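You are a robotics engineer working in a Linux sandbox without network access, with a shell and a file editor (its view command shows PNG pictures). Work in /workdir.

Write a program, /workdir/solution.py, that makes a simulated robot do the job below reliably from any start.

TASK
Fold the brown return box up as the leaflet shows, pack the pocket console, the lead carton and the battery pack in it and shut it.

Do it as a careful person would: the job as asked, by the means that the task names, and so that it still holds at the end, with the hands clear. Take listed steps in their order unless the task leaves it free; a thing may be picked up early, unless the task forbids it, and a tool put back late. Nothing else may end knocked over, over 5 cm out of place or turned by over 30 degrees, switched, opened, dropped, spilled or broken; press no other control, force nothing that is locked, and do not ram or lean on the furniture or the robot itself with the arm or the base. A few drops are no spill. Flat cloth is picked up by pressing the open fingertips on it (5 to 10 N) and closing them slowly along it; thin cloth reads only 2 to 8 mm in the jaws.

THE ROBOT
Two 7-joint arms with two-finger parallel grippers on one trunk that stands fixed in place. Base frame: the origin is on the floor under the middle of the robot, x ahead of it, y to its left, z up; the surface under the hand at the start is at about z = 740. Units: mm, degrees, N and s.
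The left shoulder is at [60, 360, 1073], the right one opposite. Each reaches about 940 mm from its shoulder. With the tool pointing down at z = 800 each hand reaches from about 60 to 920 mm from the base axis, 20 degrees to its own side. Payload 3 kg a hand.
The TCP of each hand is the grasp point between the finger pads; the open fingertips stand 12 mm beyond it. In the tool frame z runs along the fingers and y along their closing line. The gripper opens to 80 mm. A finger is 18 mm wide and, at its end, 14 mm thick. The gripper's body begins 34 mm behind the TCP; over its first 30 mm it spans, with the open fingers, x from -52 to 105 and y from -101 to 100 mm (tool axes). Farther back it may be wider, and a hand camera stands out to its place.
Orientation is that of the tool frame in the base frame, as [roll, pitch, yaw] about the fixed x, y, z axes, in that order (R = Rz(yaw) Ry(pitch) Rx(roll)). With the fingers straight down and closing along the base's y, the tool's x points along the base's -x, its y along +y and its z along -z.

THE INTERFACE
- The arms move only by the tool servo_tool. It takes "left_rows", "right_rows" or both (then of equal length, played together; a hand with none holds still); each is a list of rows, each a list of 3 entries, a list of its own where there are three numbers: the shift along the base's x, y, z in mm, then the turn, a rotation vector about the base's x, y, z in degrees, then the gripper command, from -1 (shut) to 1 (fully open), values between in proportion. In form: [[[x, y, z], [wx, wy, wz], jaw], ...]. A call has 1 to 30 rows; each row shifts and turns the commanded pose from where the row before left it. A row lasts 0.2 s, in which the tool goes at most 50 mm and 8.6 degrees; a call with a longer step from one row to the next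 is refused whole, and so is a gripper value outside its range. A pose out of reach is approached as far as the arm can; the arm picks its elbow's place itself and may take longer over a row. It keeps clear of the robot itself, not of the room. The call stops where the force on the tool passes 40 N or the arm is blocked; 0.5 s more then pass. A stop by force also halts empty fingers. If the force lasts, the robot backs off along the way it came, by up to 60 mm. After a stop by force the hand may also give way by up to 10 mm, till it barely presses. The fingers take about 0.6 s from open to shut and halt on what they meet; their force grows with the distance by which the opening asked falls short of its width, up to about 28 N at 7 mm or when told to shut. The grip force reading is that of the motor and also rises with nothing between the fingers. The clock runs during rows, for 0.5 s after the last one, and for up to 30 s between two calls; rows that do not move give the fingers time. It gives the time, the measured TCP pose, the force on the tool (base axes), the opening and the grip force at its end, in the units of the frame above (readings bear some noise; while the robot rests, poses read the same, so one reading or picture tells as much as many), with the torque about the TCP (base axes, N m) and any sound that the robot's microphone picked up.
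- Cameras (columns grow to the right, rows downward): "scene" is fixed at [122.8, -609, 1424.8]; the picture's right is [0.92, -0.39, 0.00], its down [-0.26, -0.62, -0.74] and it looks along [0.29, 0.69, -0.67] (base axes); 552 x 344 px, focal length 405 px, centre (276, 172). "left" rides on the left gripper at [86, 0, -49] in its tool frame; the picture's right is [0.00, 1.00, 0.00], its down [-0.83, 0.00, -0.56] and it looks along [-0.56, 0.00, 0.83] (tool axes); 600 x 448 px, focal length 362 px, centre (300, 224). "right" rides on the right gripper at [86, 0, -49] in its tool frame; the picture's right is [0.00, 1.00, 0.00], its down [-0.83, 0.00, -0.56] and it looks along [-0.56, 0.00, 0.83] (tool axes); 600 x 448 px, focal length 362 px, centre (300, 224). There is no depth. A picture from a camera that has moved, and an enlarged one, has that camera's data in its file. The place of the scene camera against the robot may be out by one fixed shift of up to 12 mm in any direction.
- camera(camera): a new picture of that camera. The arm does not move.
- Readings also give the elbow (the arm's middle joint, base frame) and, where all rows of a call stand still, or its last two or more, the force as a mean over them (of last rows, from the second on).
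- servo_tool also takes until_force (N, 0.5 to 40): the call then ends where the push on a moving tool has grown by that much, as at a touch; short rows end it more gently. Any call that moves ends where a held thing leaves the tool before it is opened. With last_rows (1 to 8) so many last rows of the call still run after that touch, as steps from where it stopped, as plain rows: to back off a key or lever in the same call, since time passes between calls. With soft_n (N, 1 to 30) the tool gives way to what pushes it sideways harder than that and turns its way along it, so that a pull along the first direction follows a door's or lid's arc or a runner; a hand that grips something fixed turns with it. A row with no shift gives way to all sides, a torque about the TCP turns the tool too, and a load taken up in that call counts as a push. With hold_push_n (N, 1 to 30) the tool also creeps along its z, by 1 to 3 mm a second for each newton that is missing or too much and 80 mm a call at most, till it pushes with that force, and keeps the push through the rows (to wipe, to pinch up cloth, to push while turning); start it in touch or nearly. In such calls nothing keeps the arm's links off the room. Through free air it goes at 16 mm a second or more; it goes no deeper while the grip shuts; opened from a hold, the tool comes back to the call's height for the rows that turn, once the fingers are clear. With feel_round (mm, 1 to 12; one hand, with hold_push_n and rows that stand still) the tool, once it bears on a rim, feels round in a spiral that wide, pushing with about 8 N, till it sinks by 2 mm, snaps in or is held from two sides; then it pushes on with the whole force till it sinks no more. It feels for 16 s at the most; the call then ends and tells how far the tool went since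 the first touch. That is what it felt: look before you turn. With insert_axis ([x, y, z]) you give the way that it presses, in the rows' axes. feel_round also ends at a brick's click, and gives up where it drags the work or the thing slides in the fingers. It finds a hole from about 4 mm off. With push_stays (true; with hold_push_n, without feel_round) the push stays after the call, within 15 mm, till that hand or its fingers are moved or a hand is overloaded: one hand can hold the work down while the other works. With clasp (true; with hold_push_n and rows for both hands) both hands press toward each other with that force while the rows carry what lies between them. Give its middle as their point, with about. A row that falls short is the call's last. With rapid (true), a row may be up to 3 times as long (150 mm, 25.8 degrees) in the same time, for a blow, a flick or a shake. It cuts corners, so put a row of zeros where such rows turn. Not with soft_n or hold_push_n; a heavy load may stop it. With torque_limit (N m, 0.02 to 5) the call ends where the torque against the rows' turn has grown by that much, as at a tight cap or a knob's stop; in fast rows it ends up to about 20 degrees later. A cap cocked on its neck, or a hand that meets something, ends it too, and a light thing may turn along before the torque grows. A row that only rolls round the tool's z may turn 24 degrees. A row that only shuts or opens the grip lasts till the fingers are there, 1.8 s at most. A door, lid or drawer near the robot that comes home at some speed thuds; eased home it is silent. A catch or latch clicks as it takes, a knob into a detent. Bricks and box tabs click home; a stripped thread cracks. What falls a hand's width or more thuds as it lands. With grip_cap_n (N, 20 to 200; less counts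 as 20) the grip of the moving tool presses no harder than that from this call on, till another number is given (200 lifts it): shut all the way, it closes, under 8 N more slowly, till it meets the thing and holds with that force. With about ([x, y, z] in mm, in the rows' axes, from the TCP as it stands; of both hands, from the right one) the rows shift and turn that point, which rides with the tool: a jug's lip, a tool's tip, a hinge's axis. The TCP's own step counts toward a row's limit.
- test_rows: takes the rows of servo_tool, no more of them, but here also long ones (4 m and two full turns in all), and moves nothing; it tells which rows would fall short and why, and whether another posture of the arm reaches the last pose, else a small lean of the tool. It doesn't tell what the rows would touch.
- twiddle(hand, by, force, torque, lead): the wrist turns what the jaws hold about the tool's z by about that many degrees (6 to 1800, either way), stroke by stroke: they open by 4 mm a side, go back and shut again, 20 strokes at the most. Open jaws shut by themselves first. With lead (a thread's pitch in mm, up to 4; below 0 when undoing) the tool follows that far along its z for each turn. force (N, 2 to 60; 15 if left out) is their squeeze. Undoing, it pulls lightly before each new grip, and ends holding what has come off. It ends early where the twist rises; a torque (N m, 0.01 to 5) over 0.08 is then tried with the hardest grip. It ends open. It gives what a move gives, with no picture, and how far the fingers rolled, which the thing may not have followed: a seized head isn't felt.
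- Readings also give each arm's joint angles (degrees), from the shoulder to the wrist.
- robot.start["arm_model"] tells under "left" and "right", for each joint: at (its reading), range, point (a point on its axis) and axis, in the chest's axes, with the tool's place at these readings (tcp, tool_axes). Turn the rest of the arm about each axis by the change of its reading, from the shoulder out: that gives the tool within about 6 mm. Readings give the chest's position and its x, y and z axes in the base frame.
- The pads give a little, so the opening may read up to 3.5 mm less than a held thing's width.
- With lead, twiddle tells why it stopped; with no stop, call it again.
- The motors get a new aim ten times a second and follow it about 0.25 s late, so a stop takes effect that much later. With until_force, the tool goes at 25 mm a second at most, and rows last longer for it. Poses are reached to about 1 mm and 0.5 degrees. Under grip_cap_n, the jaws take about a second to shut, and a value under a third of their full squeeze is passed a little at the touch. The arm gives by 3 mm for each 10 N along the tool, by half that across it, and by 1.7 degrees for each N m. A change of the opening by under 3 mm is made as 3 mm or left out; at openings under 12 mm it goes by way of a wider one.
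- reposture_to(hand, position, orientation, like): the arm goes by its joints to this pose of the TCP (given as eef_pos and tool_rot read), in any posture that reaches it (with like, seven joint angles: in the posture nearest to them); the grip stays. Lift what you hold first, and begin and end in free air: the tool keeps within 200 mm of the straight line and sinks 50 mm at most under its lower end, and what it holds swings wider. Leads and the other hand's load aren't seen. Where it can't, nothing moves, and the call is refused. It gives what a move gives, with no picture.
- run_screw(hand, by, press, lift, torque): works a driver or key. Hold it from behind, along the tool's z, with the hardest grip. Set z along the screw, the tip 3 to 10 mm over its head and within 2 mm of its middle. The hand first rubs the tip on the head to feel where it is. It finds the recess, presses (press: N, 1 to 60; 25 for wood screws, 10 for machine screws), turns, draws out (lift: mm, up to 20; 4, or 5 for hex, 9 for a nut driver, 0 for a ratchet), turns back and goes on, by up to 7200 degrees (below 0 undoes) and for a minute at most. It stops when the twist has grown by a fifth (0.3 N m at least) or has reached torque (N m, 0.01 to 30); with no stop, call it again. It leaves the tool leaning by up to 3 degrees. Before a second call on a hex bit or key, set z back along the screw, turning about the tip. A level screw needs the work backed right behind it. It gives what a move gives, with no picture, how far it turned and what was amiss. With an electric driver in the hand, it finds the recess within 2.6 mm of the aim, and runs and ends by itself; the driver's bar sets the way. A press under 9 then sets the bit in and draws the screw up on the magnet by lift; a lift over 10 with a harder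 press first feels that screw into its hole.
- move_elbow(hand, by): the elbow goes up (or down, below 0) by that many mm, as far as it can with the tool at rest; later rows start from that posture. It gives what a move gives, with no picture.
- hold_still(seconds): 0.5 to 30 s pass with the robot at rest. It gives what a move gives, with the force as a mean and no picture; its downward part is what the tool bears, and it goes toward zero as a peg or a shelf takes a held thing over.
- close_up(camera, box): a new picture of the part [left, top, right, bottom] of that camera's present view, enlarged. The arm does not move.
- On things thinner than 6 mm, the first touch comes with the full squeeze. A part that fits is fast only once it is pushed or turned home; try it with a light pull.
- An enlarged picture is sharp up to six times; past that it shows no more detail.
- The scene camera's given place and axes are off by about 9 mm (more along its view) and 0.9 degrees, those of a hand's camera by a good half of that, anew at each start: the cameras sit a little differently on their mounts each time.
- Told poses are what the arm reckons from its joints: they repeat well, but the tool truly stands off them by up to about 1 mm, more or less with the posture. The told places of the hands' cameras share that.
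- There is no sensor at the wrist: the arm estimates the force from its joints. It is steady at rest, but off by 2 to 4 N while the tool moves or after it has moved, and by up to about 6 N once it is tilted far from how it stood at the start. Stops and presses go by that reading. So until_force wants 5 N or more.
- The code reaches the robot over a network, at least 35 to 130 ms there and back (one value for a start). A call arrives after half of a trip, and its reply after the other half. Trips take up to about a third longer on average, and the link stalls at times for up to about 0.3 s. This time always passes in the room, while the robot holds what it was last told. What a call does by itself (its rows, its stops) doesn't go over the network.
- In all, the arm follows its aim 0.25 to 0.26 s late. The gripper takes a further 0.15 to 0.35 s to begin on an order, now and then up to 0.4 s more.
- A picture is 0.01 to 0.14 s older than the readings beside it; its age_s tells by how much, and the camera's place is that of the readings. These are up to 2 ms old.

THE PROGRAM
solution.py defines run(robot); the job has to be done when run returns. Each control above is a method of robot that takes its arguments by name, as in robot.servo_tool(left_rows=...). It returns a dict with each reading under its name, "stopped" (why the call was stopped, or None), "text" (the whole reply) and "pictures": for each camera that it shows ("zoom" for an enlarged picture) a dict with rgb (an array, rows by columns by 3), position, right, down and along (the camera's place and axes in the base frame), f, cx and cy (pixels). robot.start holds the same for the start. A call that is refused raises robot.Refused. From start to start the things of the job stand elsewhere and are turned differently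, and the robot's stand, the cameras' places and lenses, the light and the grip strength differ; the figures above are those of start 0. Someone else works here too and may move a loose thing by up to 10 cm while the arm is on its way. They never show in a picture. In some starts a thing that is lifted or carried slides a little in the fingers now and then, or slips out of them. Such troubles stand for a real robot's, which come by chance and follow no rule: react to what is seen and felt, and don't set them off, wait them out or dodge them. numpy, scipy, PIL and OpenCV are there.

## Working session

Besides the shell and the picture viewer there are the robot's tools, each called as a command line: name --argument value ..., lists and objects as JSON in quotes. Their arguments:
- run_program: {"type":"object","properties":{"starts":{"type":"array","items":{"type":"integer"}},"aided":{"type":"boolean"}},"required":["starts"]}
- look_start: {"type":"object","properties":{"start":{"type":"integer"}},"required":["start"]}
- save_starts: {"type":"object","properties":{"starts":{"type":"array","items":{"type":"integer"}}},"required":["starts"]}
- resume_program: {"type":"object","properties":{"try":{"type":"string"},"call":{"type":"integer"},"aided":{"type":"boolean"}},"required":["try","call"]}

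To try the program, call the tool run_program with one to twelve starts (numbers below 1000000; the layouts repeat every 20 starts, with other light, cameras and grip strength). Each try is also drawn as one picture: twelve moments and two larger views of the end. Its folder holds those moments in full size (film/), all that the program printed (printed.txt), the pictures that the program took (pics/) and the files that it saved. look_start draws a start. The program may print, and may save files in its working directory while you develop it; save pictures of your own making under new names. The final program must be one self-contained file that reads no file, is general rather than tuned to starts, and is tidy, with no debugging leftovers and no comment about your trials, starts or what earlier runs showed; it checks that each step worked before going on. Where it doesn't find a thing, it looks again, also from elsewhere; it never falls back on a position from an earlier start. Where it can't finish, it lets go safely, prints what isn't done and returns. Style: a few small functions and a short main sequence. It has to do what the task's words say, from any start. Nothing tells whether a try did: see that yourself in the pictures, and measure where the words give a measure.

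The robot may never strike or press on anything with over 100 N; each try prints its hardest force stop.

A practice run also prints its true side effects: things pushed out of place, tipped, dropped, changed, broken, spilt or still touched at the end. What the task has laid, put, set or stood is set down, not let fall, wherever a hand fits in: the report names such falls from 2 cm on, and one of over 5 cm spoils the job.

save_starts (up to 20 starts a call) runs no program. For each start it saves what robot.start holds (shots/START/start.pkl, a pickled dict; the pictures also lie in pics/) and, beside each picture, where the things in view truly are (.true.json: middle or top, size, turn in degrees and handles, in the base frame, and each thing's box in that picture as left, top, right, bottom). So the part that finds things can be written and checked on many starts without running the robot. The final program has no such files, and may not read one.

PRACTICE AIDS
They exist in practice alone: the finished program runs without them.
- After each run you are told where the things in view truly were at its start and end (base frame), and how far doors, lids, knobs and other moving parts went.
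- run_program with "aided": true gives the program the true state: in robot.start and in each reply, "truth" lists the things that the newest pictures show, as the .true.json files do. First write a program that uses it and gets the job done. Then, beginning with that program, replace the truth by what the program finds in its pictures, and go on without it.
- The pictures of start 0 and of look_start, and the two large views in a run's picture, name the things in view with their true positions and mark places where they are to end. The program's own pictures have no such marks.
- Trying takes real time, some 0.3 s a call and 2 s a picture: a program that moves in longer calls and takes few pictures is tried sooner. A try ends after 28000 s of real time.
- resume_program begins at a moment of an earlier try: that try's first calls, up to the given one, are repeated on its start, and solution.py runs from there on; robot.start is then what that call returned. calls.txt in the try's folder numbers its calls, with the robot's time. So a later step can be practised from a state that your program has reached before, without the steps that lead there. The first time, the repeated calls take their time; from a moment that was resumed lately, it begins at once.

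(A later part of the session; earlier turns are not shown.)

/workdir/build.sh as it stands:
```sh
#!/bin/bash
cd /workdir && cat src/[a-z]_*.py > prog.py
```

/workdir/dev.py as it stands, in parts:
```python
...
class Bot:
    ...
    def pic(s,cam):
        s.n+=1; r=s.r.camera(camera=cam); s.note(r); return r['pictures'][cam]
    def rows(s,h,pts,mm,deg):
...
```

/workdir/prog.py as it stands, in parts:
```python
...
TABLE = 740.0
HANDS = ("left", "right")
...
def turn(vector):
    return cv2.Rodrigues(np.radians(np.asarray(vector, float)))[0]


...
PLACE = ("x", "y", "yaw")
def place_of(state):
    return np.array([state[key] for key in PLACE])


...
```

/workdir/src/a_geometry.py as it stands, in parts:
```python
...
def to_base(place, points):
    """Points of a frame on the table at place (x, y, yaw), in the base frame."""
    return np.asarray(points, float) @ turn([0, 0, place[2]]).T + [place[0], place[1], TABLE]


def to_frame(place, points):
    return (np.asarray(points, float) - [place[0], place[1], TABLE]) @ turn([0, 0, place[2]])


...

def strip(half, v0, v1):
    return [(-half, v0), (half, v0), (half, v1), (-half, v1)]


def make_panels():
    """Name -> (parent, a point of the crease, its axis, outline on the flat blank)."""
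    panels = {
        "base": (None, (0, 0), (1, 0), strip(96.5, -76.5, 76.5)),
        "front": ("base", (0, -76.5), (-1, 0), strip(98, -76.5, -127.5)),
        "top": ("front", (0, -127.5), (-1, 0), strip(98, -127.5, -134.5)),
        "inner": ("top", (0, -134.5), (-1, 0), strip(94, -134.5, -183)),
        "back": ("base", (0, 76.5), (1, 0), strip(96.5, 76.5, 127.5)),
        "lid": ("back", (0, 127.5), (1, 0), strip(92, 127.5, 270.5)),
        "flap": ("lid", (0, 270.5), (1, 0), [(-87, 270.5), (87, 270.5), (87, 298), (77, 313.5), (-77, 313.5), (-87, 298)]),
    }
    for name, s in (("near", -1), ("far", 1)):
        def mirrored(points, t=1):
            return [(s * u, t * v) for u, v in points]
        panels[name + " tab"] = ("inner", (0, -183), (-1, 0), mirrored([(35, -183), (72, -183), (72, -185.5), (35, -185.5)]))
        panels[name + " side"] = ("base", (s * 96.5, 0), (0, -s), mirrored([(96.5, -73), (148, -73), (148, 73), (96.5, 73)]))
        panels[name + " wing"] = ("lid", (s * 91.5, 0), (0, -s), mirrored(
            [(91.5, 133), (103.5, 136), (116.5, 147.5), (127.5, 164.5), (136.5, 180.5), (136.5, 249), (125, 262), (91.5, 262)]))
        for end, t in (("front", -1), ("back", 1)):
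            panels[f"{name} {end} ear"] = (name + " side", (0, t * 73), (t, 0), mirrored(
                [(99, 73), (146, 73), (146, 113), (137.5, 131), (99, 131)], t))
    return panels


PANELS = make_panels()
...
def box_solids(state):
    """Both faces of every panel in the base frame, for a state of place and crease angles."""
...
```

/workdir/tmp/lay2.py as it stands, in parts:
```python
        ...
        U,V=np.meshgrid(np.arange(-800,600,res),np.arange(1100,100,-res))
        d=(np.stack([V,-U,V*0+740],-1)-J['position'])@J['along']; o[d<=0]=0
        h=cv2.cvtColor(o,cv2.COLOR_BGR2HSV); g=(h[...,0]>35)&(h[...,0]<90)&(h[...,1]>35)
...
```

View /workdir/tmp/m.png

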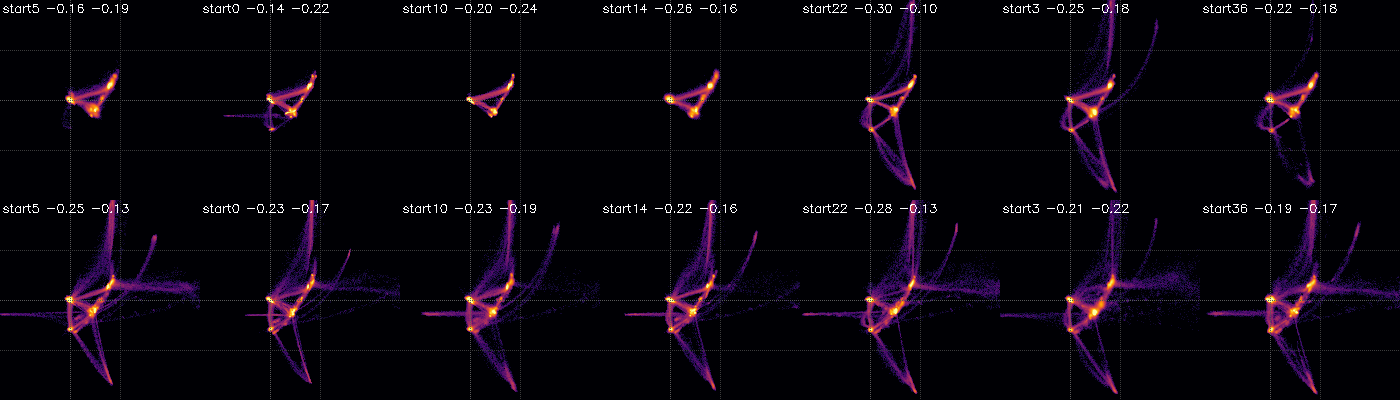

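```bash
cd /workdir && cat > src/c_seeing.py <<'E'
# ---------------------------------------------------------------- seeing

# log(R / G) and log(B / G), less those of the green mat
TINTS = {"mat": (0, 0), "grey": (.24, .12), "card": (.44, -.16), "board": (.01, .3), "purple": (.38, .8),
         "orange": (.83, -.62), "teal": (-.45, .14), "yellow": (.42, -.8), "red": (1, -.05)}
CELL = 3.0
GRID = np.stack(np.meshgrid(np.arange(60, 1020, CELL), np.arange(-720, 840, CELL)), -1)


def sample(image, pixels):
    x, y = np.moveaxis(pixels.astype("f4"), -1, 0)
    return cv2.remap(image.astype("f4"), np.atleast_2d(x), np.atleast_2d(y), cv2.INTER_LINEAR)


def painted(shape, outlines):
    mask = np.zeros(shape, "u1")
    for outline in outlines:
        hull = cv2.convexHull(np.clip(outline, -5e3, 5e3).reshape(-1, 2).astype("f4"))
        cv2.fillConvexPoly(mask, np.round(hull * 8).astype("i4"), 1, shift=3)
    return mask


class Shot:
    """A picture of a hand's camera. Its mount (turn and shift against the told place) is shared."""

    def __init__(self, picture, mount):
        self.picture, self.mount = picture, mount
        self.axes = np.array([picture[key] for key in ("right", "down", "along")]).T
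        rgb = cv2.GaussianBlur(picture["rgb"].astype("f4"), (0, 0), .8) + 4
        self.light, self.tint = rgb.max(-1), np.log(rgb[..., [0, 2]] / rgb[..., 1:2])

    def greens(self):
        return self.tint[(self.tint.sum(-1) < -.22) & (self.light > 35)]

    def sort_tints(self, mat):
        self.tint -= mat
        self.kind = np.argmin([((self.tint - np.float32(tint)) ** 2).sum(-1) for tint in TINTS.values()], 0)
        self.kind[self.light < 22] = -1

    def shows(self, *kinds):
        return np.isin(self.kind, [list(TINTS).index(kind) for kind in kinds]).astype("f4")

    def pixels(self, points):
        seen = ((points - self.picture["position"]) @ self.axes - self.mount[3:]) @ turn(self.mount[:3])
        centre = np.array([self.picture["cx"], self.picture["cy"]]) - .5
        return self.picture["f"] * seen[..., :2] / np.maximum(seen[..., 2:], 20) + centre

    def from_above(self, image, height=0):
        return sample(image, self.pixels(np.dstack([GRID, np.full(GRID.shape[:2], TABLE + height)])))

    def silhouette(self, solids):
        return painted(self.light.shape, map(self.pixels, solids))

    def rim(self, solids):
        """Points along the outline of the solids: their weights on the corners, pixels and normals."""
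        corners = self.pixels(np.concatenate([solid.reshape(-1, 3) for solid in solids]))
        weights, normals, first = [], [], 0
        for solid in solids:
            own = corners[first:first + solid.size // 3].astype("f4")
            hull = first + cv2.convexHull(own, returnPoints=False)[:, 0]
            first += len(own)
            for a, b in zip(hull, np.roll(hull, -1)):
                along = corners[b] - corners[a]
                length = np.linalg.norm(along)
                for t in np.arange(3, min(length, 1500) - 2, 5) / max(length, 1):
                    weights.append(np.bincount([a, b], [1 - t, t], len(corners)))
                    normals.append([along[1] / length, -along[0] / length])
        weights, normals = np.reshape(weights, (-1, len(corners))), np.reshape(normals, (-1, 2))
        pixels = self.pixels(weights @ np.concatenate([solid.reshape(-1, 3) for solid in solids]))
        keep = ((pixels > 6) & (pixels < np.array(self.light.shape[::-1]) - 7)).all(1)
        if keep.any():
            keep &= sample(self.silhouette(solids), pixels[:, None] + normals[:, None] * [[2.5], [5]]).max(1) < .3
        return weights[keep], pixels[keep], normals[keep]

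    def edges(self, solids, look, span):
        """The edges found within span pixels of that outline: weights, pixels and normals."""
        weights, pixels, normals = self.rim(solids)
        if not len(pixels):
            return weights, pixels, normals
        steps = np.arange(-span - 3, span + 3.1, .5)
        lines = pixels[:, None] + normals[:, None] * steps[:, None]
        level, inside, outside = (sample(image, lines) for image in look)
        drop = (level[:, 4:-8] - level[:, 8:-4]) * (inside[:, :-12] > .6) * (outside[:, 12:] > .6)
        best = np.argmax(drop * np.exp(-(steps[6:-6] / span) ** 2 / 2), 1)
        near = np.maximum(drop - drop[np.arange(len(best)), best, None] / 2, 0) * (abs(np.arange(drop.shape[1]) - best[:, None]) < 6)
        found = near.max(1) > .07
        offsets = near[found] @ steps[6:-6] / near[found].sum(1)
        return weights[found], pixels[found] + normals[found] * offsets[:, None], normals[found]


class Eyes:
    def __init__(self, robot):
        self.robot, self.mats = robot, {}
        self.mounts = {hand: np.zeros(6) for hand in HANDS}

    def shoot(self, hand):
        shot = Shot(self.robot.camera(camera=hand)["pictures"][hand], self.mounts[hand])
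        if hand not in self.mats:
            self.mats[hand] = np.median(shot.greens(), 0)
        shot.sort_tints(self.mats[hand])
        return shot


def card_look(shot):
    """A level that drops at the edge of card, what counts as inside and what as outside."""
    return shot.tint[..., 0] - .6 * shot.tint[..., 1], shot.shows("card"), shot.shows("mat", "board")


def settle(shots, looks, solids_of, state, ranges):
    """Coarse fit: tries each entry of the state over its range for the silhouette that covers most."""
    gains = [inside - outside for _, inside, outside in looks]

    def cover(trial):
        solids = solids_of(trial)
        return sum(float((shot.silhouette(solids) * gain).sum()) for shot, gain in zip(shots, gains))

    for scale in (1, .4):
        for key, reach in ranges.items():
            trials = [dict(state, **{key: state[key] + step}) for step in np.linspace(-1, 1, 9) * reach * scale]
            state = max(trials, key=lambda trial: cover(trial) - 30 * abs(trial[key] - state[key]) / reach)
    return state


def fit(shots, looks, solids_of, state, ranges, mounts=()):
    """Fine fit of the state, and of the camera mounts if given, to the edges in the shots."""
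    keys = list(ranges)
    start = np.concatenate([[state[key] for key in keys], *(0 * mount for mount in mounts)])
    slack = np.concatenate([list(ranges.values()), *([.3, .3, .3, 2, 2, 2] for _ in mounts)])
    values = np.concatenate([start[:len(keys)], *mounts])

    def solids_at(values):
        for mount, part in zip(mounts, values[len(keys):].reshape(-1, 6)):
            mount[:] = part
        return solids_of(dict(state, **dict(zip(keys, values))))

    def misses(values):
        corners = np.concatenate([solid.reshape(-1, 3) for solid in solids_at(values)])
        return np.concatenate([((shot.pixels(weights @ corners) - pixels) * normals).sum(1)
                               for shot, (weights, pixels, normals) in zip(shots, edges)] + [(values - start) / slack])

    for span in (14, 7, 4, 3):
        edges = [shot.edges(solids_at(values), look, span) for shot, look in zip(shots, looks)]
        values = optimize.least_squares(misses, values, loss="cauchy", f_scale=span / 5, x_scale=slack, max_nfev=8).x
    support = np.sum(abs(misses(values)[:-len(values)]) < 1.5)
    return dict(state, **dict(zip(keys, values))), support


def best_match(gain, template_of, yaws):
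    """The score and place at which a template (its outlines for a place) gathers most of a map."""
    results = []
    for yaw in yaws:
        parts = [(np.array(outlines_weight[0], object), outlines_weight[1]) for outlines_weight in template_of(yaw)]
        radius = int(max(abs(o[..., :2]).max() for outlines, _ in parts for o in outlines) / CELL) + 2
        template = sum(weight * painted((2 * radius + 1,) * 2, [o[..., :2] / CELL + radius for o in outlines]).astype("f4")
                       for outlines, weight in parts)
        scores = cv2.filter2D(gain, -1, template, borderType=cv2.BORDER_CONSTANT)
        cell = np.unravel_index(scores.argmax(), scores.shape)
        results.append((scores[cell], *GRID[cell], yaw))
    return max(results)


E
python3 - <<'E'
import re
s=open('/workdir/src/c_seeing.py').read()
i=s.index('def best_match')
s=s[:i]+'''def best_match(gain, solids_of, state, yaws):
    """The state, moved to the place where the solids' footprint gathers most of a map of gains."""
    results = []
    for yaw in yaws:
        outlines = [solid[..., :2] / CELL for solid in solids_of(dict(state, x=0, y=0, yaw=yaw))]
        radius = int(max(abs(outline).max() for outline in outlines)) + 2
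        template = painted((2 * radius + 1,) * 2, [outline + radius for outline in outlines]).astype("f4")
        scores = cv2.filter2D(gain, -1, template, borderType=cv2.BORDER_CONSTANT)
        cell = np.unravel_index(scores.argmax(), scores.shape)
        results.append((scores[cell] / template.sum(), *GRID[cell], yaw))
    score, *place = max(results)
    return dict(state, **dict(zip(PLACE, place))), score


'''
open('/workdir/src/c_seeing.py','w').write(s)
E
./build.sh; cat > tmp/v1.py <<'E'
import sys,pickle,glob,time; sys.path.insert(0,'/workdir')
from prog import *
np.set_printoptions(precision=2,suppress=True,linewidth=200)
def load(d):
    raw,T=pickle.load(open(d+'/shots.pkl','rb')); M={h:np.zeros(6) for h in HANDS}; mats={}; S=[]
    for r in raw:
        if r['tag']=='start': continue
        s=Shot(r['pic'],M[r['hand']]); mats.setdefault(r['hand'],np.median(s.greens(),0)); s.sort_tints(mats[r['hand']]); s.tag=r['tag']; s.hand=r['hand']; S.append(s)
    return S,M,T
if __name__=='__main__':
  ims=[]
  for d in sorted(glob.glob('runs/05[12]_*')):
    t=time.time(); S,M,T=load(d); sv=[s for s in S if s.tag=='survey']
    card=np.max([s.from_above(s.shows('card')) for s in sv],0); mat=np.max([s.from_above(s.shows('mat')) for s in sv],0); brd=np.max([s.from_above(s.shows('board')) for s in sv],0)
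    gain=card-2*np.maximum(mat,brd)
    st,sc=best_match(gain,box_solids,{},range(-90,91,4)); t1=time.time()
    R=dict(x=12,y=12,yaw=4); L=[card_look(s) for s in sv]
    st1,n=fit(sv,L,box_solids,st,R); t2=time.time()
    b=T['brown return box']; tr=np.array([*b['centre'][:2],b['yaw']])
    print(d,tr,'match',place_of(st)-tr,round(sc,2),'fit',place_of(st1)-tr,n,'t',round(t1-t,1),round(t2-t1,1))
    cal=[s for s in S if s.tag=='calib']
    if cal:
        st2,n=fit(S,[card_look(s) for s in S],box_solids,st1,R,list(M.values())); print('   cal',place_of(st2)-tr,n,M,round(time.time()-t2,1))
        for s in S:
            q,n=fit([s],[card_look(s)],box_solids,st2,R); print('      ',s.hand,s.tag,place_of(q)-tr,n)
    im=(np.dstack([brd,mat,card])*255).astype('u1'); ims.append(im)
  cv2.imwrite('tmp/m.png',cv2.resize(np.hstack(ims),None,fx=.68,fy=.68,interpolation=cv2.INTER_AREA))
E
python3 tmp/v1.py
```

```text
runs/051_start5 [469.  63. -12.] match [-1.  3. -2.] 0.91 fit [ 1.28  1.81 -0.38] 268 t 0.8 0.2
   cal [-0.64 -0.78 -0.09] 1559 {'left': array([ 0.18,  0.36, -0.14, -0.68, -2.39, 10.34]), 'right': array([-0.46, -0.04,  0.03, -3.64, -2.96, -8.66])} 0.7
       left survey [-0.47 -0.7  -0.08] 184
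       right survey [-0.41 -1.09 -0.05] 116
       left survey [-0.69 -0.39  0.25] 106
       right survey [-1.23 -0.74 -0.33] 72
       left calib [-0.35  2.22  0.14] 144
       left calib [-0.69 -0.52 -0.07] 204
       left calib [-0.41 -0.65 -0.17] 186
       right calib [-0.67 -1.25  0.1 ] 169
       right calib [-0.44 -1.05 -0.28] 212
       right calib [-1.05 -1.02 -0.09] 183
runs/052_start0 [416. 124. -13.] match [-2. -1. -1.] 0.95 fit [-0.6  -3.44 -0.29] 240 t 0.8 0.2
   cal [0.11 0.17 0.31] 1501 {'left': array([-0.02, -0.23, -0.74,  2.98, -2.6 ,  4.85]), 'right': array([-0.09,  0.64,  0.61,  5.53,  3.69, -1.25])} 0.8
       left survey [0.25 0.31 0.37] 207
       right survey [ 0.34 -0.11  0.34] 93
       left survey [-0.11  0.19  0.51] 122
       right survey [ 0.28  0.32 -0.27] 48
       left calib [0.39 2.09 0.62] 141
       left calib [0.38 0.31 0.36] 203
       left calib [0.14 0.23 0.22] 187
       right calib [0.03 0.11 0.54] 172
       right calib [ 0.32 -0.18  0.05] 198
       right calib [-0.23  0.13  0.21] 168
runs/052_start10 [516.  75. -23.] match [3. 0. 1.] 0.93 fit [ 1.82 -1.09 -0.12] 250 t 0.8 0.2
   cal [-0.81 -0.54  0.01] 1552 {'left': array([ 0.13,  0.06, -0.17, -0.41, -2.59,  2.97]), 'right': array([ 0.48,  0.3 , -0.28, -3.47,  5.7 , -0.96])} 0.8
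       left survey [-0.95 -0.52  0.05] 179
       right survey [-0.61 -0.56  0.12] 114
       left survey [-0.41  0.11 -0.1 ] 133
       right survey [-1.15 -0.57 -0.1 ] 79
       left calib [-0.03  1.79  0.2 ] 164
       left calib [-0.47  0.22  0.05] 196
       left calib [-0.65 -0.6  -0.03] 182
       right calib [-0.95 -0.97  0.34] 172
       right calib [-0.86 -0.87 -0.14] 199
       right calib [-1.06 -0.56  0.08] 191
runs/052_start14 [445.  69.  27.] match [ -4. -12.  -1.] 0.86 fit [ -3.72 -12.85  -0.77] 267 t 0.7 0.2
   cal [-0.41  0.11 -0.24] 1377 {'left': array([ 0.48,  0.95, -0.21,  6.24,  5.83, -0.22]), 'right': array([ -0.19,  -0.17,   0.27,  -3.43,   2.07, -12.17])} 0.7
       left survey [-1.12  1.13 -0.31] 180
       right survey [-0.16 -0.16 -0.33] 110
       left survey [-0.32 -0.08 -0.21] 97
       right survey [-0.37 -0.24 -0.48] 64
       left calib [-0.93  1.12 -0.27] 162
       left calib [-0.13  0.31 -0.24] 164
       left calib [-0.4   0.26 -0.59] 151
       right calib [-0.44  0.17 -0.19] 156
       right calib [-0.42  0.17 -0.23] 153
       right calib [-0.52 -0.04 -0.18] 176
runs/052_start22 [587. 222.  57.] match [4. 9. 1.] 0.97 fit [10.44  4.34  0.27] 125 t 0.5 0.2
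runs/052_start3 [619. 244.   4.] match [-1. -7.  2.] 0.79 fit [-0.87  0.08  1.02] 146 t 0.5 0.2
runs/052_start36 [474. 181.  23.] match [-3.  2. -1.] 0.91 fit [-3.87  3.81 -0.03] 230 t 0.7 0.2
   cal [ 0.84 -0.38  0.59] 1453 {'left': array([ 0.06, -0.22, -0.69, -1.42,  5.64, -4.16]), 'right': array([-0.79,  0.76, -0.  ,  4.  , -0.34, -1.64])} 0.7
       left survey [0.21 1.01 0.48] 183
       right survey [ 0.88 -0.55  0.76] 80
       left survey [ 1.07 -0.25  0.74] 117
       right survey [ 1.03 -0.66  0.63] 53
       left calib [0.48 0.53 0.59] 169
       left calib [0.33 0.84 0.43] 191
       left calib [ 0.96 -0.32  0.24] 173
       right calib [ 0.58 -0.27  0.71] 190
       right calib [ 1.04 -0.21  0.48] 185
       right calib [ 0.54 -0.59  0.61] 164
```

View /workdir/tmp/m.png

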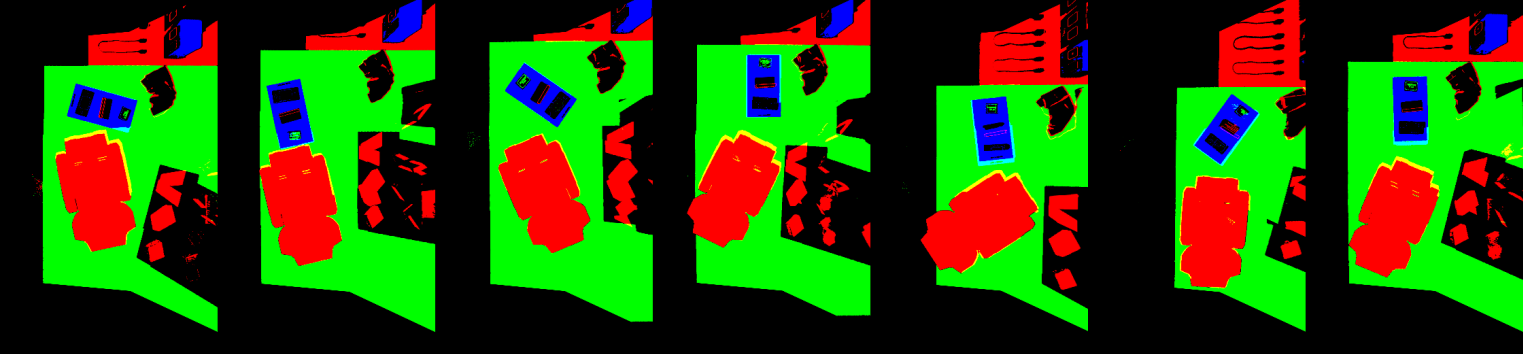

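```bash
cd /workdir && cat > tmp/v2.py <<'E'
import sys; sys.path.insert(0,'/workdir/tmp')
from v1 import *
acc=[];P=[];N=[];E=[]
res=.5; U,V=np.meshgrid(np.arange(-160,160,res),np.arange(-200,325,res)); A=0;W=0
for d in sorted(glob.glob('runs/05[12]_*')):
    S,M,T=load(d)
    if len(S)<5: continue
    b=T['brown return box']; st=dict(x=b['centre'][0],y=b['centre'][1],yaw=b['yaw']); R=dict(x=12,y=12,yaw=4)
    for _ in range(2): st,n=fit(S,[card_look(s) for s in S],box_solids,st,R,list(M.values()))
    so=box_solids(st); C=np.concatenate([s.reshape(-1,3) for s in so])
    for s in S:
        w,px,n=s.edges(so,card_look(s),7); p=w@C; e=((px-s.pixels(p))*n).sum(1); dist=(p-s.picture['position'])@s.axes[:,2]
        P.append(to_frame(place_of(st),p)); E.append(e*dist/s.picture['f'])
        q=s.pixels(to_base(place_of(st),np.dstack([U,V,0*U+2.5]))); ok=sample(s.shows('card','mat'),q); A=A+ok*sample(card_look(s)[0],q); W=W+ok
P=np.concatenate(P);E=np.concatenate(E)
im=cv2.cvtColor(np.clip(A/np.maximum(W,1e-3)*400,0,255).astype('u1'),cv2.COLOR_GRAY2BGR)
for k,(_,_,_,o) in PANELS.items(): cv2.polylines(im,[np.round((np.array(o)+[160,200])/res*8).astype('i4')],True,(0,0,255),1,cv2.LINE_AA,3)
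cv2.imwrite('tmp/m.png',cv2.resize(cv2.rotate(im,cv2.ROTATE_90_CLOCKWISE),None,fx=1.4,fy=1.4))
def seg(n,m): print(n,m.sum(),round(np.median(E[m]),2),round(E[m].std(),2))
u,v=abs(P[:,0]),P[:,1]
for s in (-1,1):
  k=P[:,0]*s>0
  seg('side',k&(u>147)&(abs(v)<70)); seg('ear u',k&(u>145)&(abs(v)>75)&(abs(v)<112)); seg('f ear end',k&(u>100)&(abs(v+131)<.5)); seg('b ear end',k&(u>110)&(abs(v-131)<.5)); seg('wing',k&(u>136)&(v>182)); seg('wing end',k&(u>92)&(abs(v-262)<.5));seg('flap u',k&(abs(u-87)<.5)&(v>272)); seg('inner u',k&(abs(u-94)<.5)&(v<-135))
seg('flap',v>313); seg('inner',(abs(v+183)<.3)); seg('tab',v<-185)
E
python3 tmp/v2.py
```

```text
side 1059 -0.13 0.23
ear u 528 0.06 0.31
f ear end 261 1.78 0.44
b ear end 206 1.66 0.56
wing 246 -0.67 0.49
wing end 109 -2.87 2.92
flap u 68 -1.98 1.93
inner u 343 -1.41 0.85
side 992 -0.19 0.37
ear u 505 -0.12 0.47
f ear end 275 1.69 0.42
b ear end 135 1.78 0.71
wing 393 -1.13 0.86
wing end 155 -2.25 2.98
flap u 99 -2.35 2.02
inner u 398 -1.29 0.87
flap 693 0.99 0.76
inner 882 0.09 0.6
tab 518 0.48 0.48
```

View /workdir/tmp/m.png

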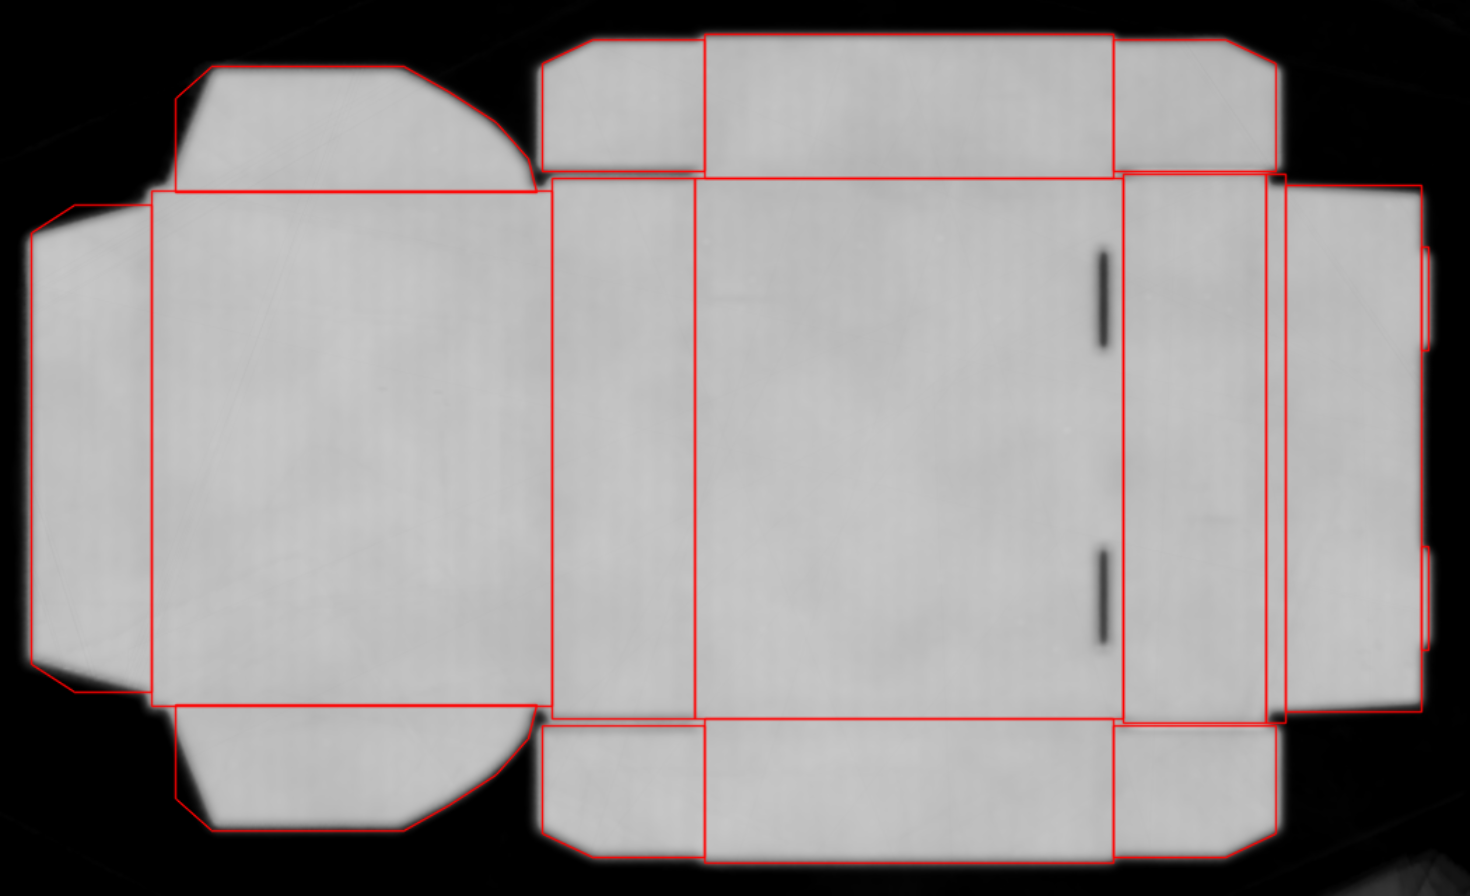

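```bash
cd /workdir && python3 - <<'E'
s=open('src/a_geometry.py').read()
s=s.replace('strip(98, -127.5, -134.5)','strip(94, -127.5, -134.5)')
s=s.replace('strip(94, -134.5, -183))','strip(94, -134.5, -183, 91.5))')
s=s.replace('[(-87, 270.5), (87, 270.5), (87, 298), (77, 313.5), (-77, 313.5), (-87, 298)]','strip(87.5, 270.5, 314.5, 75.5)')
s=s.replace('''def strip(half, v0, v1):
    return [(-half, v0), (half, v0), (half, v1), (-half, v1)]''','''def strip(half, v0, v1, end=None):
    return [(-half, v0), (half, v0), (end or half, v1), (-(end or half), v1)]''')
s=s.replace('[(35, -183), (72, -183), (72, -185.5), (35, -185.5)]','[(36, -183), (71, -183), (71, -186), (36, -186)]')
s=s.replace('[(91.5, 133), (103.5, 136), (116.5, 147.5), (127.5, 164.5), (136.5, 180.5), (136.5, 249), (125, 262), (91.5, 262)]','[(91.5, 133), (103.5, 136), (116.5, 147.5), (135.7, 180.5), (135.7, 249), (91.5, 265.5)]')
s=s.replace('(146, 113), (137.5, 131), (99, 131)','(146, 114), (137.5, 132.7), (99, 132.7)')
open('src/a_geometry.py','w').write(s)
s=open('tmp/v2.py').read()
s=s[:s.index('u,v=abs')]+'''u,v=abs(P[:,0]),P[:,1]
for name,(_,_,_,o) in PANELS.items():
    if name.startswith('near'): continue
    o=np.array(o,float)
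    for a,b in zip(o,np.roll(o,-1,0)):
        d=b-a; L=np.linalg.norm(d); d/=L; q=np.c_[u,v]-a; t=q@d; m=(abs(q@[d[1],-d[0]])<.2)&(t>0)&(t<L)
        if m.sum()>40: c=np.polyfit(t[m]/L,np.clip(E[m],-3,3),1); print(name,a,b,m.sum(),np.round([c[1],c.sum()],2),round(E[m].std(),2))
'''
open('tmp/v2.py','w').write(s)
E
./build.sh; python3 tmp/v2.py; python3 tmp/v1.py | grep -v survey | grep -v "right calib" | cut -c1-120 | head -24
python3 - <<'E'
import sys; sys.path.insert(0,'/workdir/tmp')
from v1 import *
rows=[]
for d in ['runs/052_start0','runs/052_start10','runs/052_start36']:
    S,M,T=load(d); s=S[1]; b=T['order board']; c=s.pixels(np.array(b['centre'],float)).astype(int)
    sl=np.s_[max(c[1]-90,0):max(c[1]-90,0)+180,max(c[0]-130,0):max(c[0]-130,0)+260]
    pal=np.array([(0,200,0),(160,160,160),(60,120,200),(255,100,0),(200,0,160),(0,128,255),(200,200,0),(0,255,255),(0,0,255),(0,0,0)],'u1')
    rows.append(np.vstack([s.picture['rgb'][...,::-1][sl],pal[s.kind][sl]]))
cv2.imwrite('tmp/m.png',cv2.resize(np.hstack(rows),None,fx=2,fy=2,interpolation=cv2.INTER_NEAREST))
E
```

```text
inner [  94.  -134.5] [  91.5 -183. ] 741 [ 0.02 -0.32] 0.23
inner [  91.5 -183. ] [ -91.5 -183. ] 868 [0.19 0.23] 0.35
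lid [ 92.  127.5] [ 92.  270.5] 61 [1.84 1.1 ] 0.6
flap [ 87.5 270.5] [ 75.5 314.5] 296 [0.49 0.32] 0.3
flap [ 75.5 314.5] [-75.5 314.5] 679 [0.25 0.45] 0.3
far tab [  71. -186.] [  36. -186.] 476 [0.02 0.17] 0.29
far side [148. -73.] [148.  73.] 2082 [-0.16 -0.19] 0.25
far wing [103.5 136. ] [116.5 147.5] 172 [-0.91 -1.08] 0.38
far wing [116.5 147.5] [135.7 180.5] 436 [-0.5  -0.31] 0.44
far wing [135.7 180.5] [135.7 249. ] 642 [-0.31 -0.36] 0.27
far wing [135.7 249. ] [ 91.5 265.5] 427 [-0.62  0.33] 0.46
far front ear [146. -73.] [ 146. -114.] 566 [-0.06 -0.05] 0.27
far front ear [ 146. -114.] [ 137.5 -132.7] 237 [-0.69 -1.54] 0.36
far front ear [ 137.5 -132.7] [  99.  -132.7] 535 [-0.03  0.1 ] 0.34
far back ear [146.  73.] [146. 114.] 496 [ 0.   -0.02] 0.34
far back ear [146. 114.] [137.5 132.7] 228 [-0.57 -1.36] 0.4
far back ear [137.5 132.7] [ 99.  132.7] 375 [0.14 0.44] 0.42
runs/051_start5 [469.  63. -12.] match [-1.  0. -2.] 0.91 fit [ 1.39  1.33 -0.17] 327 t 0.8 0.2
   cal [-0.7  -0.74 -0.05] 1898 {'left': array([ 0.3 ,  0.41,  0.01, -0.94, -1.12,  9.84]), 'right': array([-0.38,  0.06
       left calib [-0.74  0.22  0.  ] 187
       left calib [-0.72 -0.67 -0.03] 277
       left calib [-0.42 -0.65 -0.06] 212
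runs/052_start0 [416. 124. -13.] match [-2. -1. -1.] 0.95 fit [ 0.98  2.9  -0.24] 254 t 0.8 0.2
   cal [-0.17  0.17  0.3 ] 1892 {'left': array([-0.  , -0.23, -0.57,  3.04, -2.37,  4.42]), 'right': array([ 0.11,  0.63
       left calib [-0.22  0.71  0.41] 174
       left calib [-0.    0.04  0.35] 271
       left calib [-0.12  0.15  0.28] 216
runs/052_start10 [516.  75. -23.] match [3. 0. 1.] 0.94 fit [ 0.3   0.14 -0.4 ] 334 t 0.7 0.2
   cal [-0.85 -0.45  0.08] 1917 {'left': array([ 0.11,  0.13, -0.05, -0.94, -2.49,  2.77]), 'right': array([ 0.57,  0.47
       left calib [-0.74  0.13  0.08] 184
       left calib [-0.68 -0.21  0.11] 273
       left calib [-0.63 -0.56  0.07] 210
runs/052_start14 [445.  69.  27.] match [ -4. -12.  -1.] 0.86 fit [ -3.19 -13.21  -0.66] 301 t 0.7 0.2
   cal [-0.52  0.17 -0.38] 1723 {'left': array([ 0.34,  0.83, -0.24,  7.09,  4.58, -0.05]), 'right': array([ -0.21,  -0.
       left calib [-0.64  0.26 -0.32] 175
       left calib [-0.29  0.29 -0.38] 235
       left calib [-0.5   0.17 -0.48] 169
runs/052_start22 [587. 222.  57.] match [4. 9. 1.] 0.98 fit [ 7.87  6.96 -0.49] 153 t 0.6 0.2
runs/052_start3 [619. 244.   4.] match [-1. -7.  2.] 0.8 fit [-1.31  0.76  1.1 ] 150 t 0.6 0.2
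runs/052_start36 [474. 181.  23.] match [-6.  2. -1.] 0.92 fit [-3.26  2.38 -0.08] 236 t 0.7 0.2
   cal [ 0.68 -0.56  0.54] 1835 {'left': array([-0.08, -0.48, -0.78,  0.49,  4.27, -4.  ]), 'right': array([-0.5 ,  0.61
```

View /workdir/tmp/m.png

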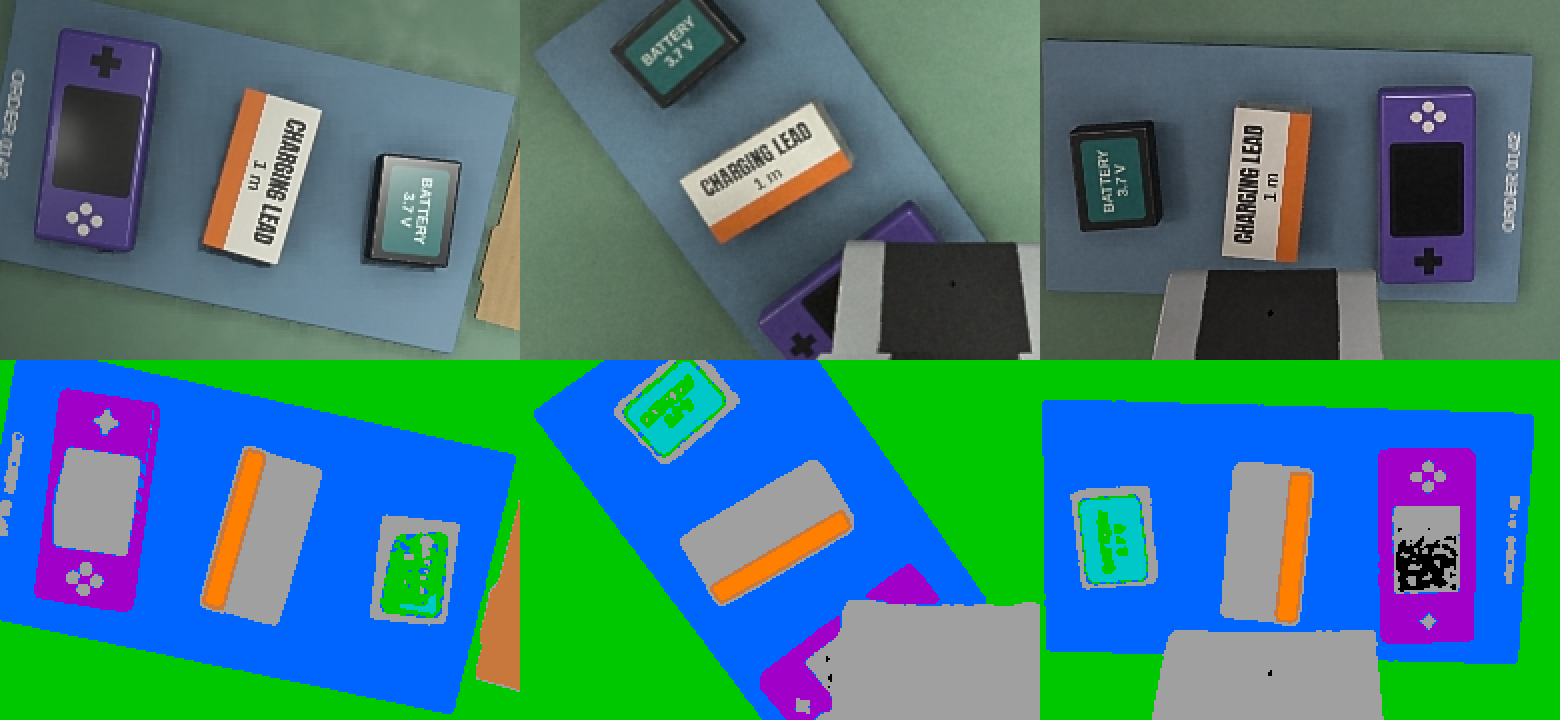

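```bash
cd /workdir && for n in 026 027 031 040 041; do echo "=== $n"; grep -v '^import\|^from' runs/${n}_start5/solution.py; done
```

```text
=== 026
def run(robot):
    b=Bot(robot); b.frame(); b.c[:2]=[469,63]; b.B=Rz(-12); b.show('start')
    RL,RR=tool(-90,35),tool(90,35)
    far=Fold((96.5,12),0,51.5,RL); near=Fold((-96.5,-12),180,51.5,RR)
    def sq(As,d=10,mm=8): mv(b,mm=mm,left=[far.arc(a,d) for a in As],right=[near.arc(a,d) for a in As])
    for top in (146,153,160):
        sq(range(90,141,10)); sq([top],mm=1.5); b.pic('scene'); b.show(f'sq{top}')
        b.hold(8); b.pic('scene'); b.show('held')
        sq(range(140,65,-10),mm=10); b.pic('scene'); b.show('back')
    mv(b,mm=10,left=[far.P(25,110)],right=[near.P(25,110)])
    b.pic('scene'); b.show('done'); log(time.time()-b.t0)
=== 027
def run(robot):
    b=Bot(robot); b.frame(); b.show('start')
    RL,RR,V=tool(-90,35),tool(90,35),tool(180)
    mv(b,right=[TP((0,-160,110),RR)],left=[TP((100,100,150),V)]); pin(b,'right',0,-160,RR,d=5)
    ear(b,'left',1,1);  mv(b,left=[TP((-60,100,90),V)]); ear(b,'left',-1,1)
    mv(b,left=[TP((0,200,110),RL)]); unpin(b,'right',100); pin(b,'left',0,200,RL,d=5)
    ear(b,'right',-1,-1); mv(b,right=[TP((60,-100,90),V)]); ear(b,'right',1,-1)
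    unpin(b,'left',40); b.pic('scene'); b.frame(); b.show('ears')
    roll_front(b)
    log(time.time()-b.t0)
=== 031
def run(robot):
    b=Bot(robot); b.pic('scene'); b.frame(); b.show('start')
    R=tool(180)
    def P(z,v=-69,u=-15): return TP((u,v,z),R,(0,0,12),-1)
    mv(b,right=[P(90),P(60)]); b.pic('scene'); b.show('above',['right'])
    for z in (56,54,52,50,48,46):
        mv(b,mm=1,right=[P(z)]); log([k for k in b.st if k not in robot.start]); b.pic('scene'); b.show(f'press {z}',['right'])
    log(b.st['text'])
    mv(b,right=[P(100)]); b.pic('scene'); b.show('up')
    b.hold(5); b.pic('scene'); b.show('up')
    Rl=tool(-90,50)
    mv(b,right=[TP((0,-200,150),R)],left=[TP((0,30,70),tool(-90,0))]); b.pic('left'); b.show('look')
    mv(b,left=[TP((0,-20,90),tool(90,0))]) if 0 else None
    b.r.close_up(camera='left',box=[100,0,500,300])
=== 040
RL=tool(-90,30); RR=tool(90,30)
def run(robot):
    b=Bot(robot); b.pic('scene'); b.frame(); b.show('start')
    b.cmd['right']=(b.cmd['right'][0]-[0,0,5],b.cmd['right'][1])
    unpin(b,'right',100); b.pic('scene'); b.frame()
    fR=Fold((91.5,215),0,45,RL).pad(); fL=Fold((-91.5,195),180,45,RR)
    mv(b,right=[fL.P(55,100)]); mv(b,left=[TP((0,300,150),RL)]); pin(b,'left',0,215,RL,up=80); b.show('pinned')
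    lift(b,'right',fL,cam='scene'); mv(b,mm=15,right=[fL.P(60,40),fL.P(60,100)]); unpin(b,'left',100)
    b.pic('scene'); b.frame(); b.show('near rest')
    mv(b,left=[fR.P(60,100)]); pin(b,'right',-55,185,RR,d=8,up=80); b.show('pinned')
    lift(b,'left',fR,cam='scene'); mv(b,mm=15,left=[fR.P(60,40),fR.P(60,70)])
    fR=Fold((91.5,215),0,45,tool(180,20),gap=20)
    mv(b,left=[fR.P(60,70),fR.P(56,10)])
    for A in (np.arange(15,61,15),np.arange(70,121,10),np.arange(130,151,10),[156]):
        mv(b,mm=6,left=[fR.arc(a,9) for a in A]); b.pic('scene'); b.show(f'far{A[-1]}')
    mv(b,mm=15,right=[TP((-55,175,60),RR),TP((-150,175,60),RR,jaw=-1),fL.P(56,60),fL.P(56,8)])
    for A in (np.arange(15,61,15),np.arange(70,121,10),np.arange(130,151,10),[156]):
        mv(b,mm=6,right=[fL.arc(a,9) for a in A]); b.pic('scene'); b.show(f'near{A[-1]}')
    b.hold(6); b.pic('scene'); b.show('held')
    A=np.arange(140,69,-10); mv(b,mm=10,left=[fR.arc(a,9) for a in A],right=[fL.arc(a,9) for a in A])
    mv(b,left=[fR.P(30,110)],right=[fL.P(30,110)]); b.pic('scene'); b.pic('left'); b.pic('right'); b.show('rest'); joints(b)
=== 041
RL=tool(-90,30); RR=tool(90,30)
def run(robot):
    b=Bot(robot); b.pic('scene'); b.frame(); b.show('start')
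    fL=Fold((-91.5,195),180,45,RR); H=tool(-90,20)
    G=lambda z,j:TP((91.5,210,z),H,(0,0,0),j)
    mv(b,left=[G(100,0),G(33,0)],right=[fL.P(56,110)]); mv(b,left=[G(33,-1)]); mv(b,mm=2,left=[G(28,-1)]); b.pic('scene'); b.show('holding')
    mv(b,mm=15,right=[fL.P(56,60),fL.P(56,2)])
    for A in (np.arange(5,61,11),np.arange(70,121,10),np.arange(130,151,10)):
        mv(b,mm=6,right=[fL.arc(a,9) for a in A]); b.pic('scene'); b.show(f'near{A[-1]}')
    b.hold(5); b.pic('scene'); b.show('held')
    A=np.arange(140,69,-10); mv(b,mm=10,right=[fL.arc(a,9) for a in A])
    mv(b,right=[fL.P(30,110)],left=[G(33,-1)]); mv(b,left=[G(33,0)]); mv(b,left=[G(120,0)]); b.pic('scene'); b.pic('left'); b.pic('right'); b.show('rest'); joints(b)
```

```bash
cd /workdir && for n in 045 049; do echo "=== $n"; grep -v '^import\|^from' runs/${n}_start5/solution.py; done; cut -c1-170 runs/041_start5/log.txt | sed -E 's/ (sL|sR|ef.|eb.|fw|wt|iw)=[-0-9]+//g' | head -40
```

```text
=== 045
def run(robot):
    b=Bot(robot); b.pic('right'); b.pic('scene'); b.T.setdefault('brown return box',dict(centre=[447,5,742],yaw=-5,tilt=0)); b.frame(); b.show('start')
    H=tool(62,45)
    mv(b,right=[here(b,'right',30),TP((-55,-51,130),H,jaw=1)]); pin(b,'right',-55,-51,H,jaw=1,z=54,d=7,up=30); b.show('pinned'); joints(b)
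    U=-20
    p0=flap_pose(0,0,37,0,u=U)[0]; R=tool(180,0,20)
    mv(b,left=[(p0+[0,25,90],R,-.3),(p0+[0,12,30],R,-.3)]); mv(b,mm=10,left=[(p0+[0,0,2],R,-.3)]); b.pic('scene'); b.show('astride')
    mv(b,left=[flap_pose(0,0,22,-1,u=U)]); b.hold(.5); b.pic('scene'); b.show('pinched')
    for A in ((5,10,15),(20,30),(40,50),(60,70),(80,86),(91,)):
        mv(b,mm=10,deg=4,left=[flap_pose(a,8*min(a/30,1),22-a*.55,-1,u=U) for a in A]); b.pic('scene'); b.show(f'bw{A[-1]}')
    b.hold(5); b.pic('scene'); b.show('held'); joints(b)
    mv(b,mm=15,deg=5,left=[flap_pose(a,4,22-a*.6,-1,u=U) for a in (80,70,60,50)]); b.show('back')
    mv(b,left=[here(b,'left',0,0)]); mv(b,left=[here(b,'left',60,0)]); b.pic('scene'); b.show('rest')
    mv(b,right=[here(b,'right',60)]); b.pic('scene'); b.pic('left'); b.pic('right'); b.show('end'); joints(b)
=== 049
def run(robot):
    b=Bot(robot); b.pic('right'); b.T.setdefault('brown return box',dict(centre=[448,5,742],yaw=-5,tilt=0)); b.frame(); b.show('start')
    U=-10
    def Lp(p,roll,w=0): return TP((U,*p),tool(180,0,roll),(0,-14-w/2,12),w/40-1)
    def St(phi):
        c,n=cs(phi); r=phi+np.degrees(np.arcsin((1.5-1.5*n+10.5*c)/80))
        return TP((U,78,42),tool(180,0,r),(0,40,12),1)
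    def Rp(p,lean=55,jaw=.5,x=9): return TP((10,*p),tool(90,lean),(x,0,12),jaw)
    mv(b,right=[Rp((-90,140),50),Rp((-74,90),70,x=-9)]); pin(b,'right',10,-73,tool(90,70),jaw=.5,z=54,d=7,up=20); b.show('pinned')
    p,R,_=Lp((280,230),30)
    b.st=robot.reposture_to(hand='left',position=list(b.W(p)),orientation=list(Rot.from_matrix(b.B@R).as_euler('xyz',degrees=True)),like=[10,10,0,130,0,60,10]); b.cmd['left']=b.pose('left')
    S=126
    mv(b,left=[Lp((270,150),62),Lp(chain(26,18,s=S),62)])
    mv(b,mm=8,deg=3,left=[Lp(chain(w,l,s=S),e) for w,l,e in ((40,22,58),(52,28,52),(64,36,45))]); b.pic('scene'); b.show('up')
    mv(b,mm=5,deg=3,left=[Lp(chain(64,36,s=s),45,w) for s,w in ((120,20),(112,40),(100,60),(85,80),(72,80))]); b.pic('scene'); b.show('slid')
    for A in (((78,36,44),),((90,38,42),),((91,48,38),),((91,58,35),)):
        mv(b,mm=5,deg=3,left=[Lp(chain(w,l,s=80),e,80) for w,l,e in A]); b.pic('scene'); b.show(f'close{A[-1]}')
    mv(b,mm=4,deg=3,left=[St(27)]); b.pic('scene'); b.show('straddle'); joints(b)
    mv(b,right=[Rp((-76,60),70,x=-9),Rp((-125,62),70,x=-9),Rp((-125,135)),Rp((-85,135))]); b.pic('scene'); b.show('unpinned')
    for f in (45,70,90,108):
        mv(b,mm=6,right=[Rp(chain(90,63,f,r=16 if f<60 else 24))]); b.pic('scene'); b.show(f'flap{f}')
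    for l,f,r in ((68,108,26),(73,106,22),(77,103,15)):
        mv(b,mm=4,deg=2,left=[St(90-l)],right=[Rp(chain(90,l,f,r=r))]); b.pic('scene'); b.show(f'both{l}')
    mv(b,mm=5,right=[Rp(chain(90,77,103,r=15)+[-15,3]),Rp((-110,90))]); b.pic('scene'); b.show('let go')
    for l in (82,86,89,91,93):
        mv(b,mm=3,deg=1.5,left=[St(90-l)]); b.pic('scene'); b.show(f'lid{l}')
    mv(b,mm=4,deg=2,left=[St(10)]); b.pic('scene'); b.show('eased')
    p,R=here(b,'left'); mv(b,mm=10,left=[(p+[0,10,5],R),(p+[0,15,110],R)]); b.hold(5); b.pic('scene'); b.pic('right'); b.pic('left'); b.show('end')
#1 start t=442.9 l:[ 95.7 217.  117. ] F[ 0.7 -0.6  0.5] o19.6 r:[-173.1  176.6  123.6] F[0.3 2.1 2.8] o0.0 wL=18 wR=99 fl=53 | [447.0, 6.0, 742.0] y-5.0 t0
#5 holding t=450.1 l:[ 92.  210.8  33.3] F[-4.2  1.2 13.3] o2.8 r:[-162.1  196.6  125. ] F[-1.1  0.3  2.2] o0.0 wL=18 wR=90 fl=53 | [447.0, 5.0, 742.0] y-5.0 t0
#8 near60 t=456.0 l:[ 93.8 211.3  33.4] F[ 0.8  1.5 11.5] o2.8 r:[-126.7  197.2   46.9] F[-5.4 -0.5  2.6] o0.0 wL=56 wR=92 fl=53 | [449.0, 6.0, 744.0] y-5.0 t2
#10 near120 t=459.2 l:[ 93.9 211.3  33.4] F[ 1.2  1.4 11.4] o2.8 r:[-91.  196.9  48. ] F[-2.4  1.5  2.2] o0.0 wL=114 wR=91 fl=53 | [450.0, 5.0, 743.0] y-5.0 t1
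#12 near150 t=461.2 l:[ 93.9 211.3  33.4] F[ 0.8  1.  11.6] o2.8 r:[-77.4 197.2  35.9] F[-4.1  1.   1.5] o0.0 wL=144 wR=91 fl=53 | [450.0, 5.0, 743.0] y-5.0 t1
#14 held t=467.1 l:[ 93.9 211.3  33.4] F[ 1.3  1.  11. ] o2.8 r:[-77.1 197.2  35.8] F[-4.   1.3  1.5] o0.0 wL=145 wR=91 fl=53 | [450.0, 5.0, 743.0] y-5.0 t1
#21 rest t=473.2 l:[ 92.4 211.1 120.6] F[ 0.1  2.2 -1.2] o39.8 r:[-135.7  196.7  124.9] F[-0.   2.6  2.4] o0.0 wL=85 wR=90 fl=53 | [450.0, 5.0, 743.0] y-5.0 t1
   J [-42.7, 26.8, 53.8, 135.6, -3.2, 26.7, 95.6] [67.1, 27.5, 2.7, 120.3, 64.4, 7.3, 101.8]
```

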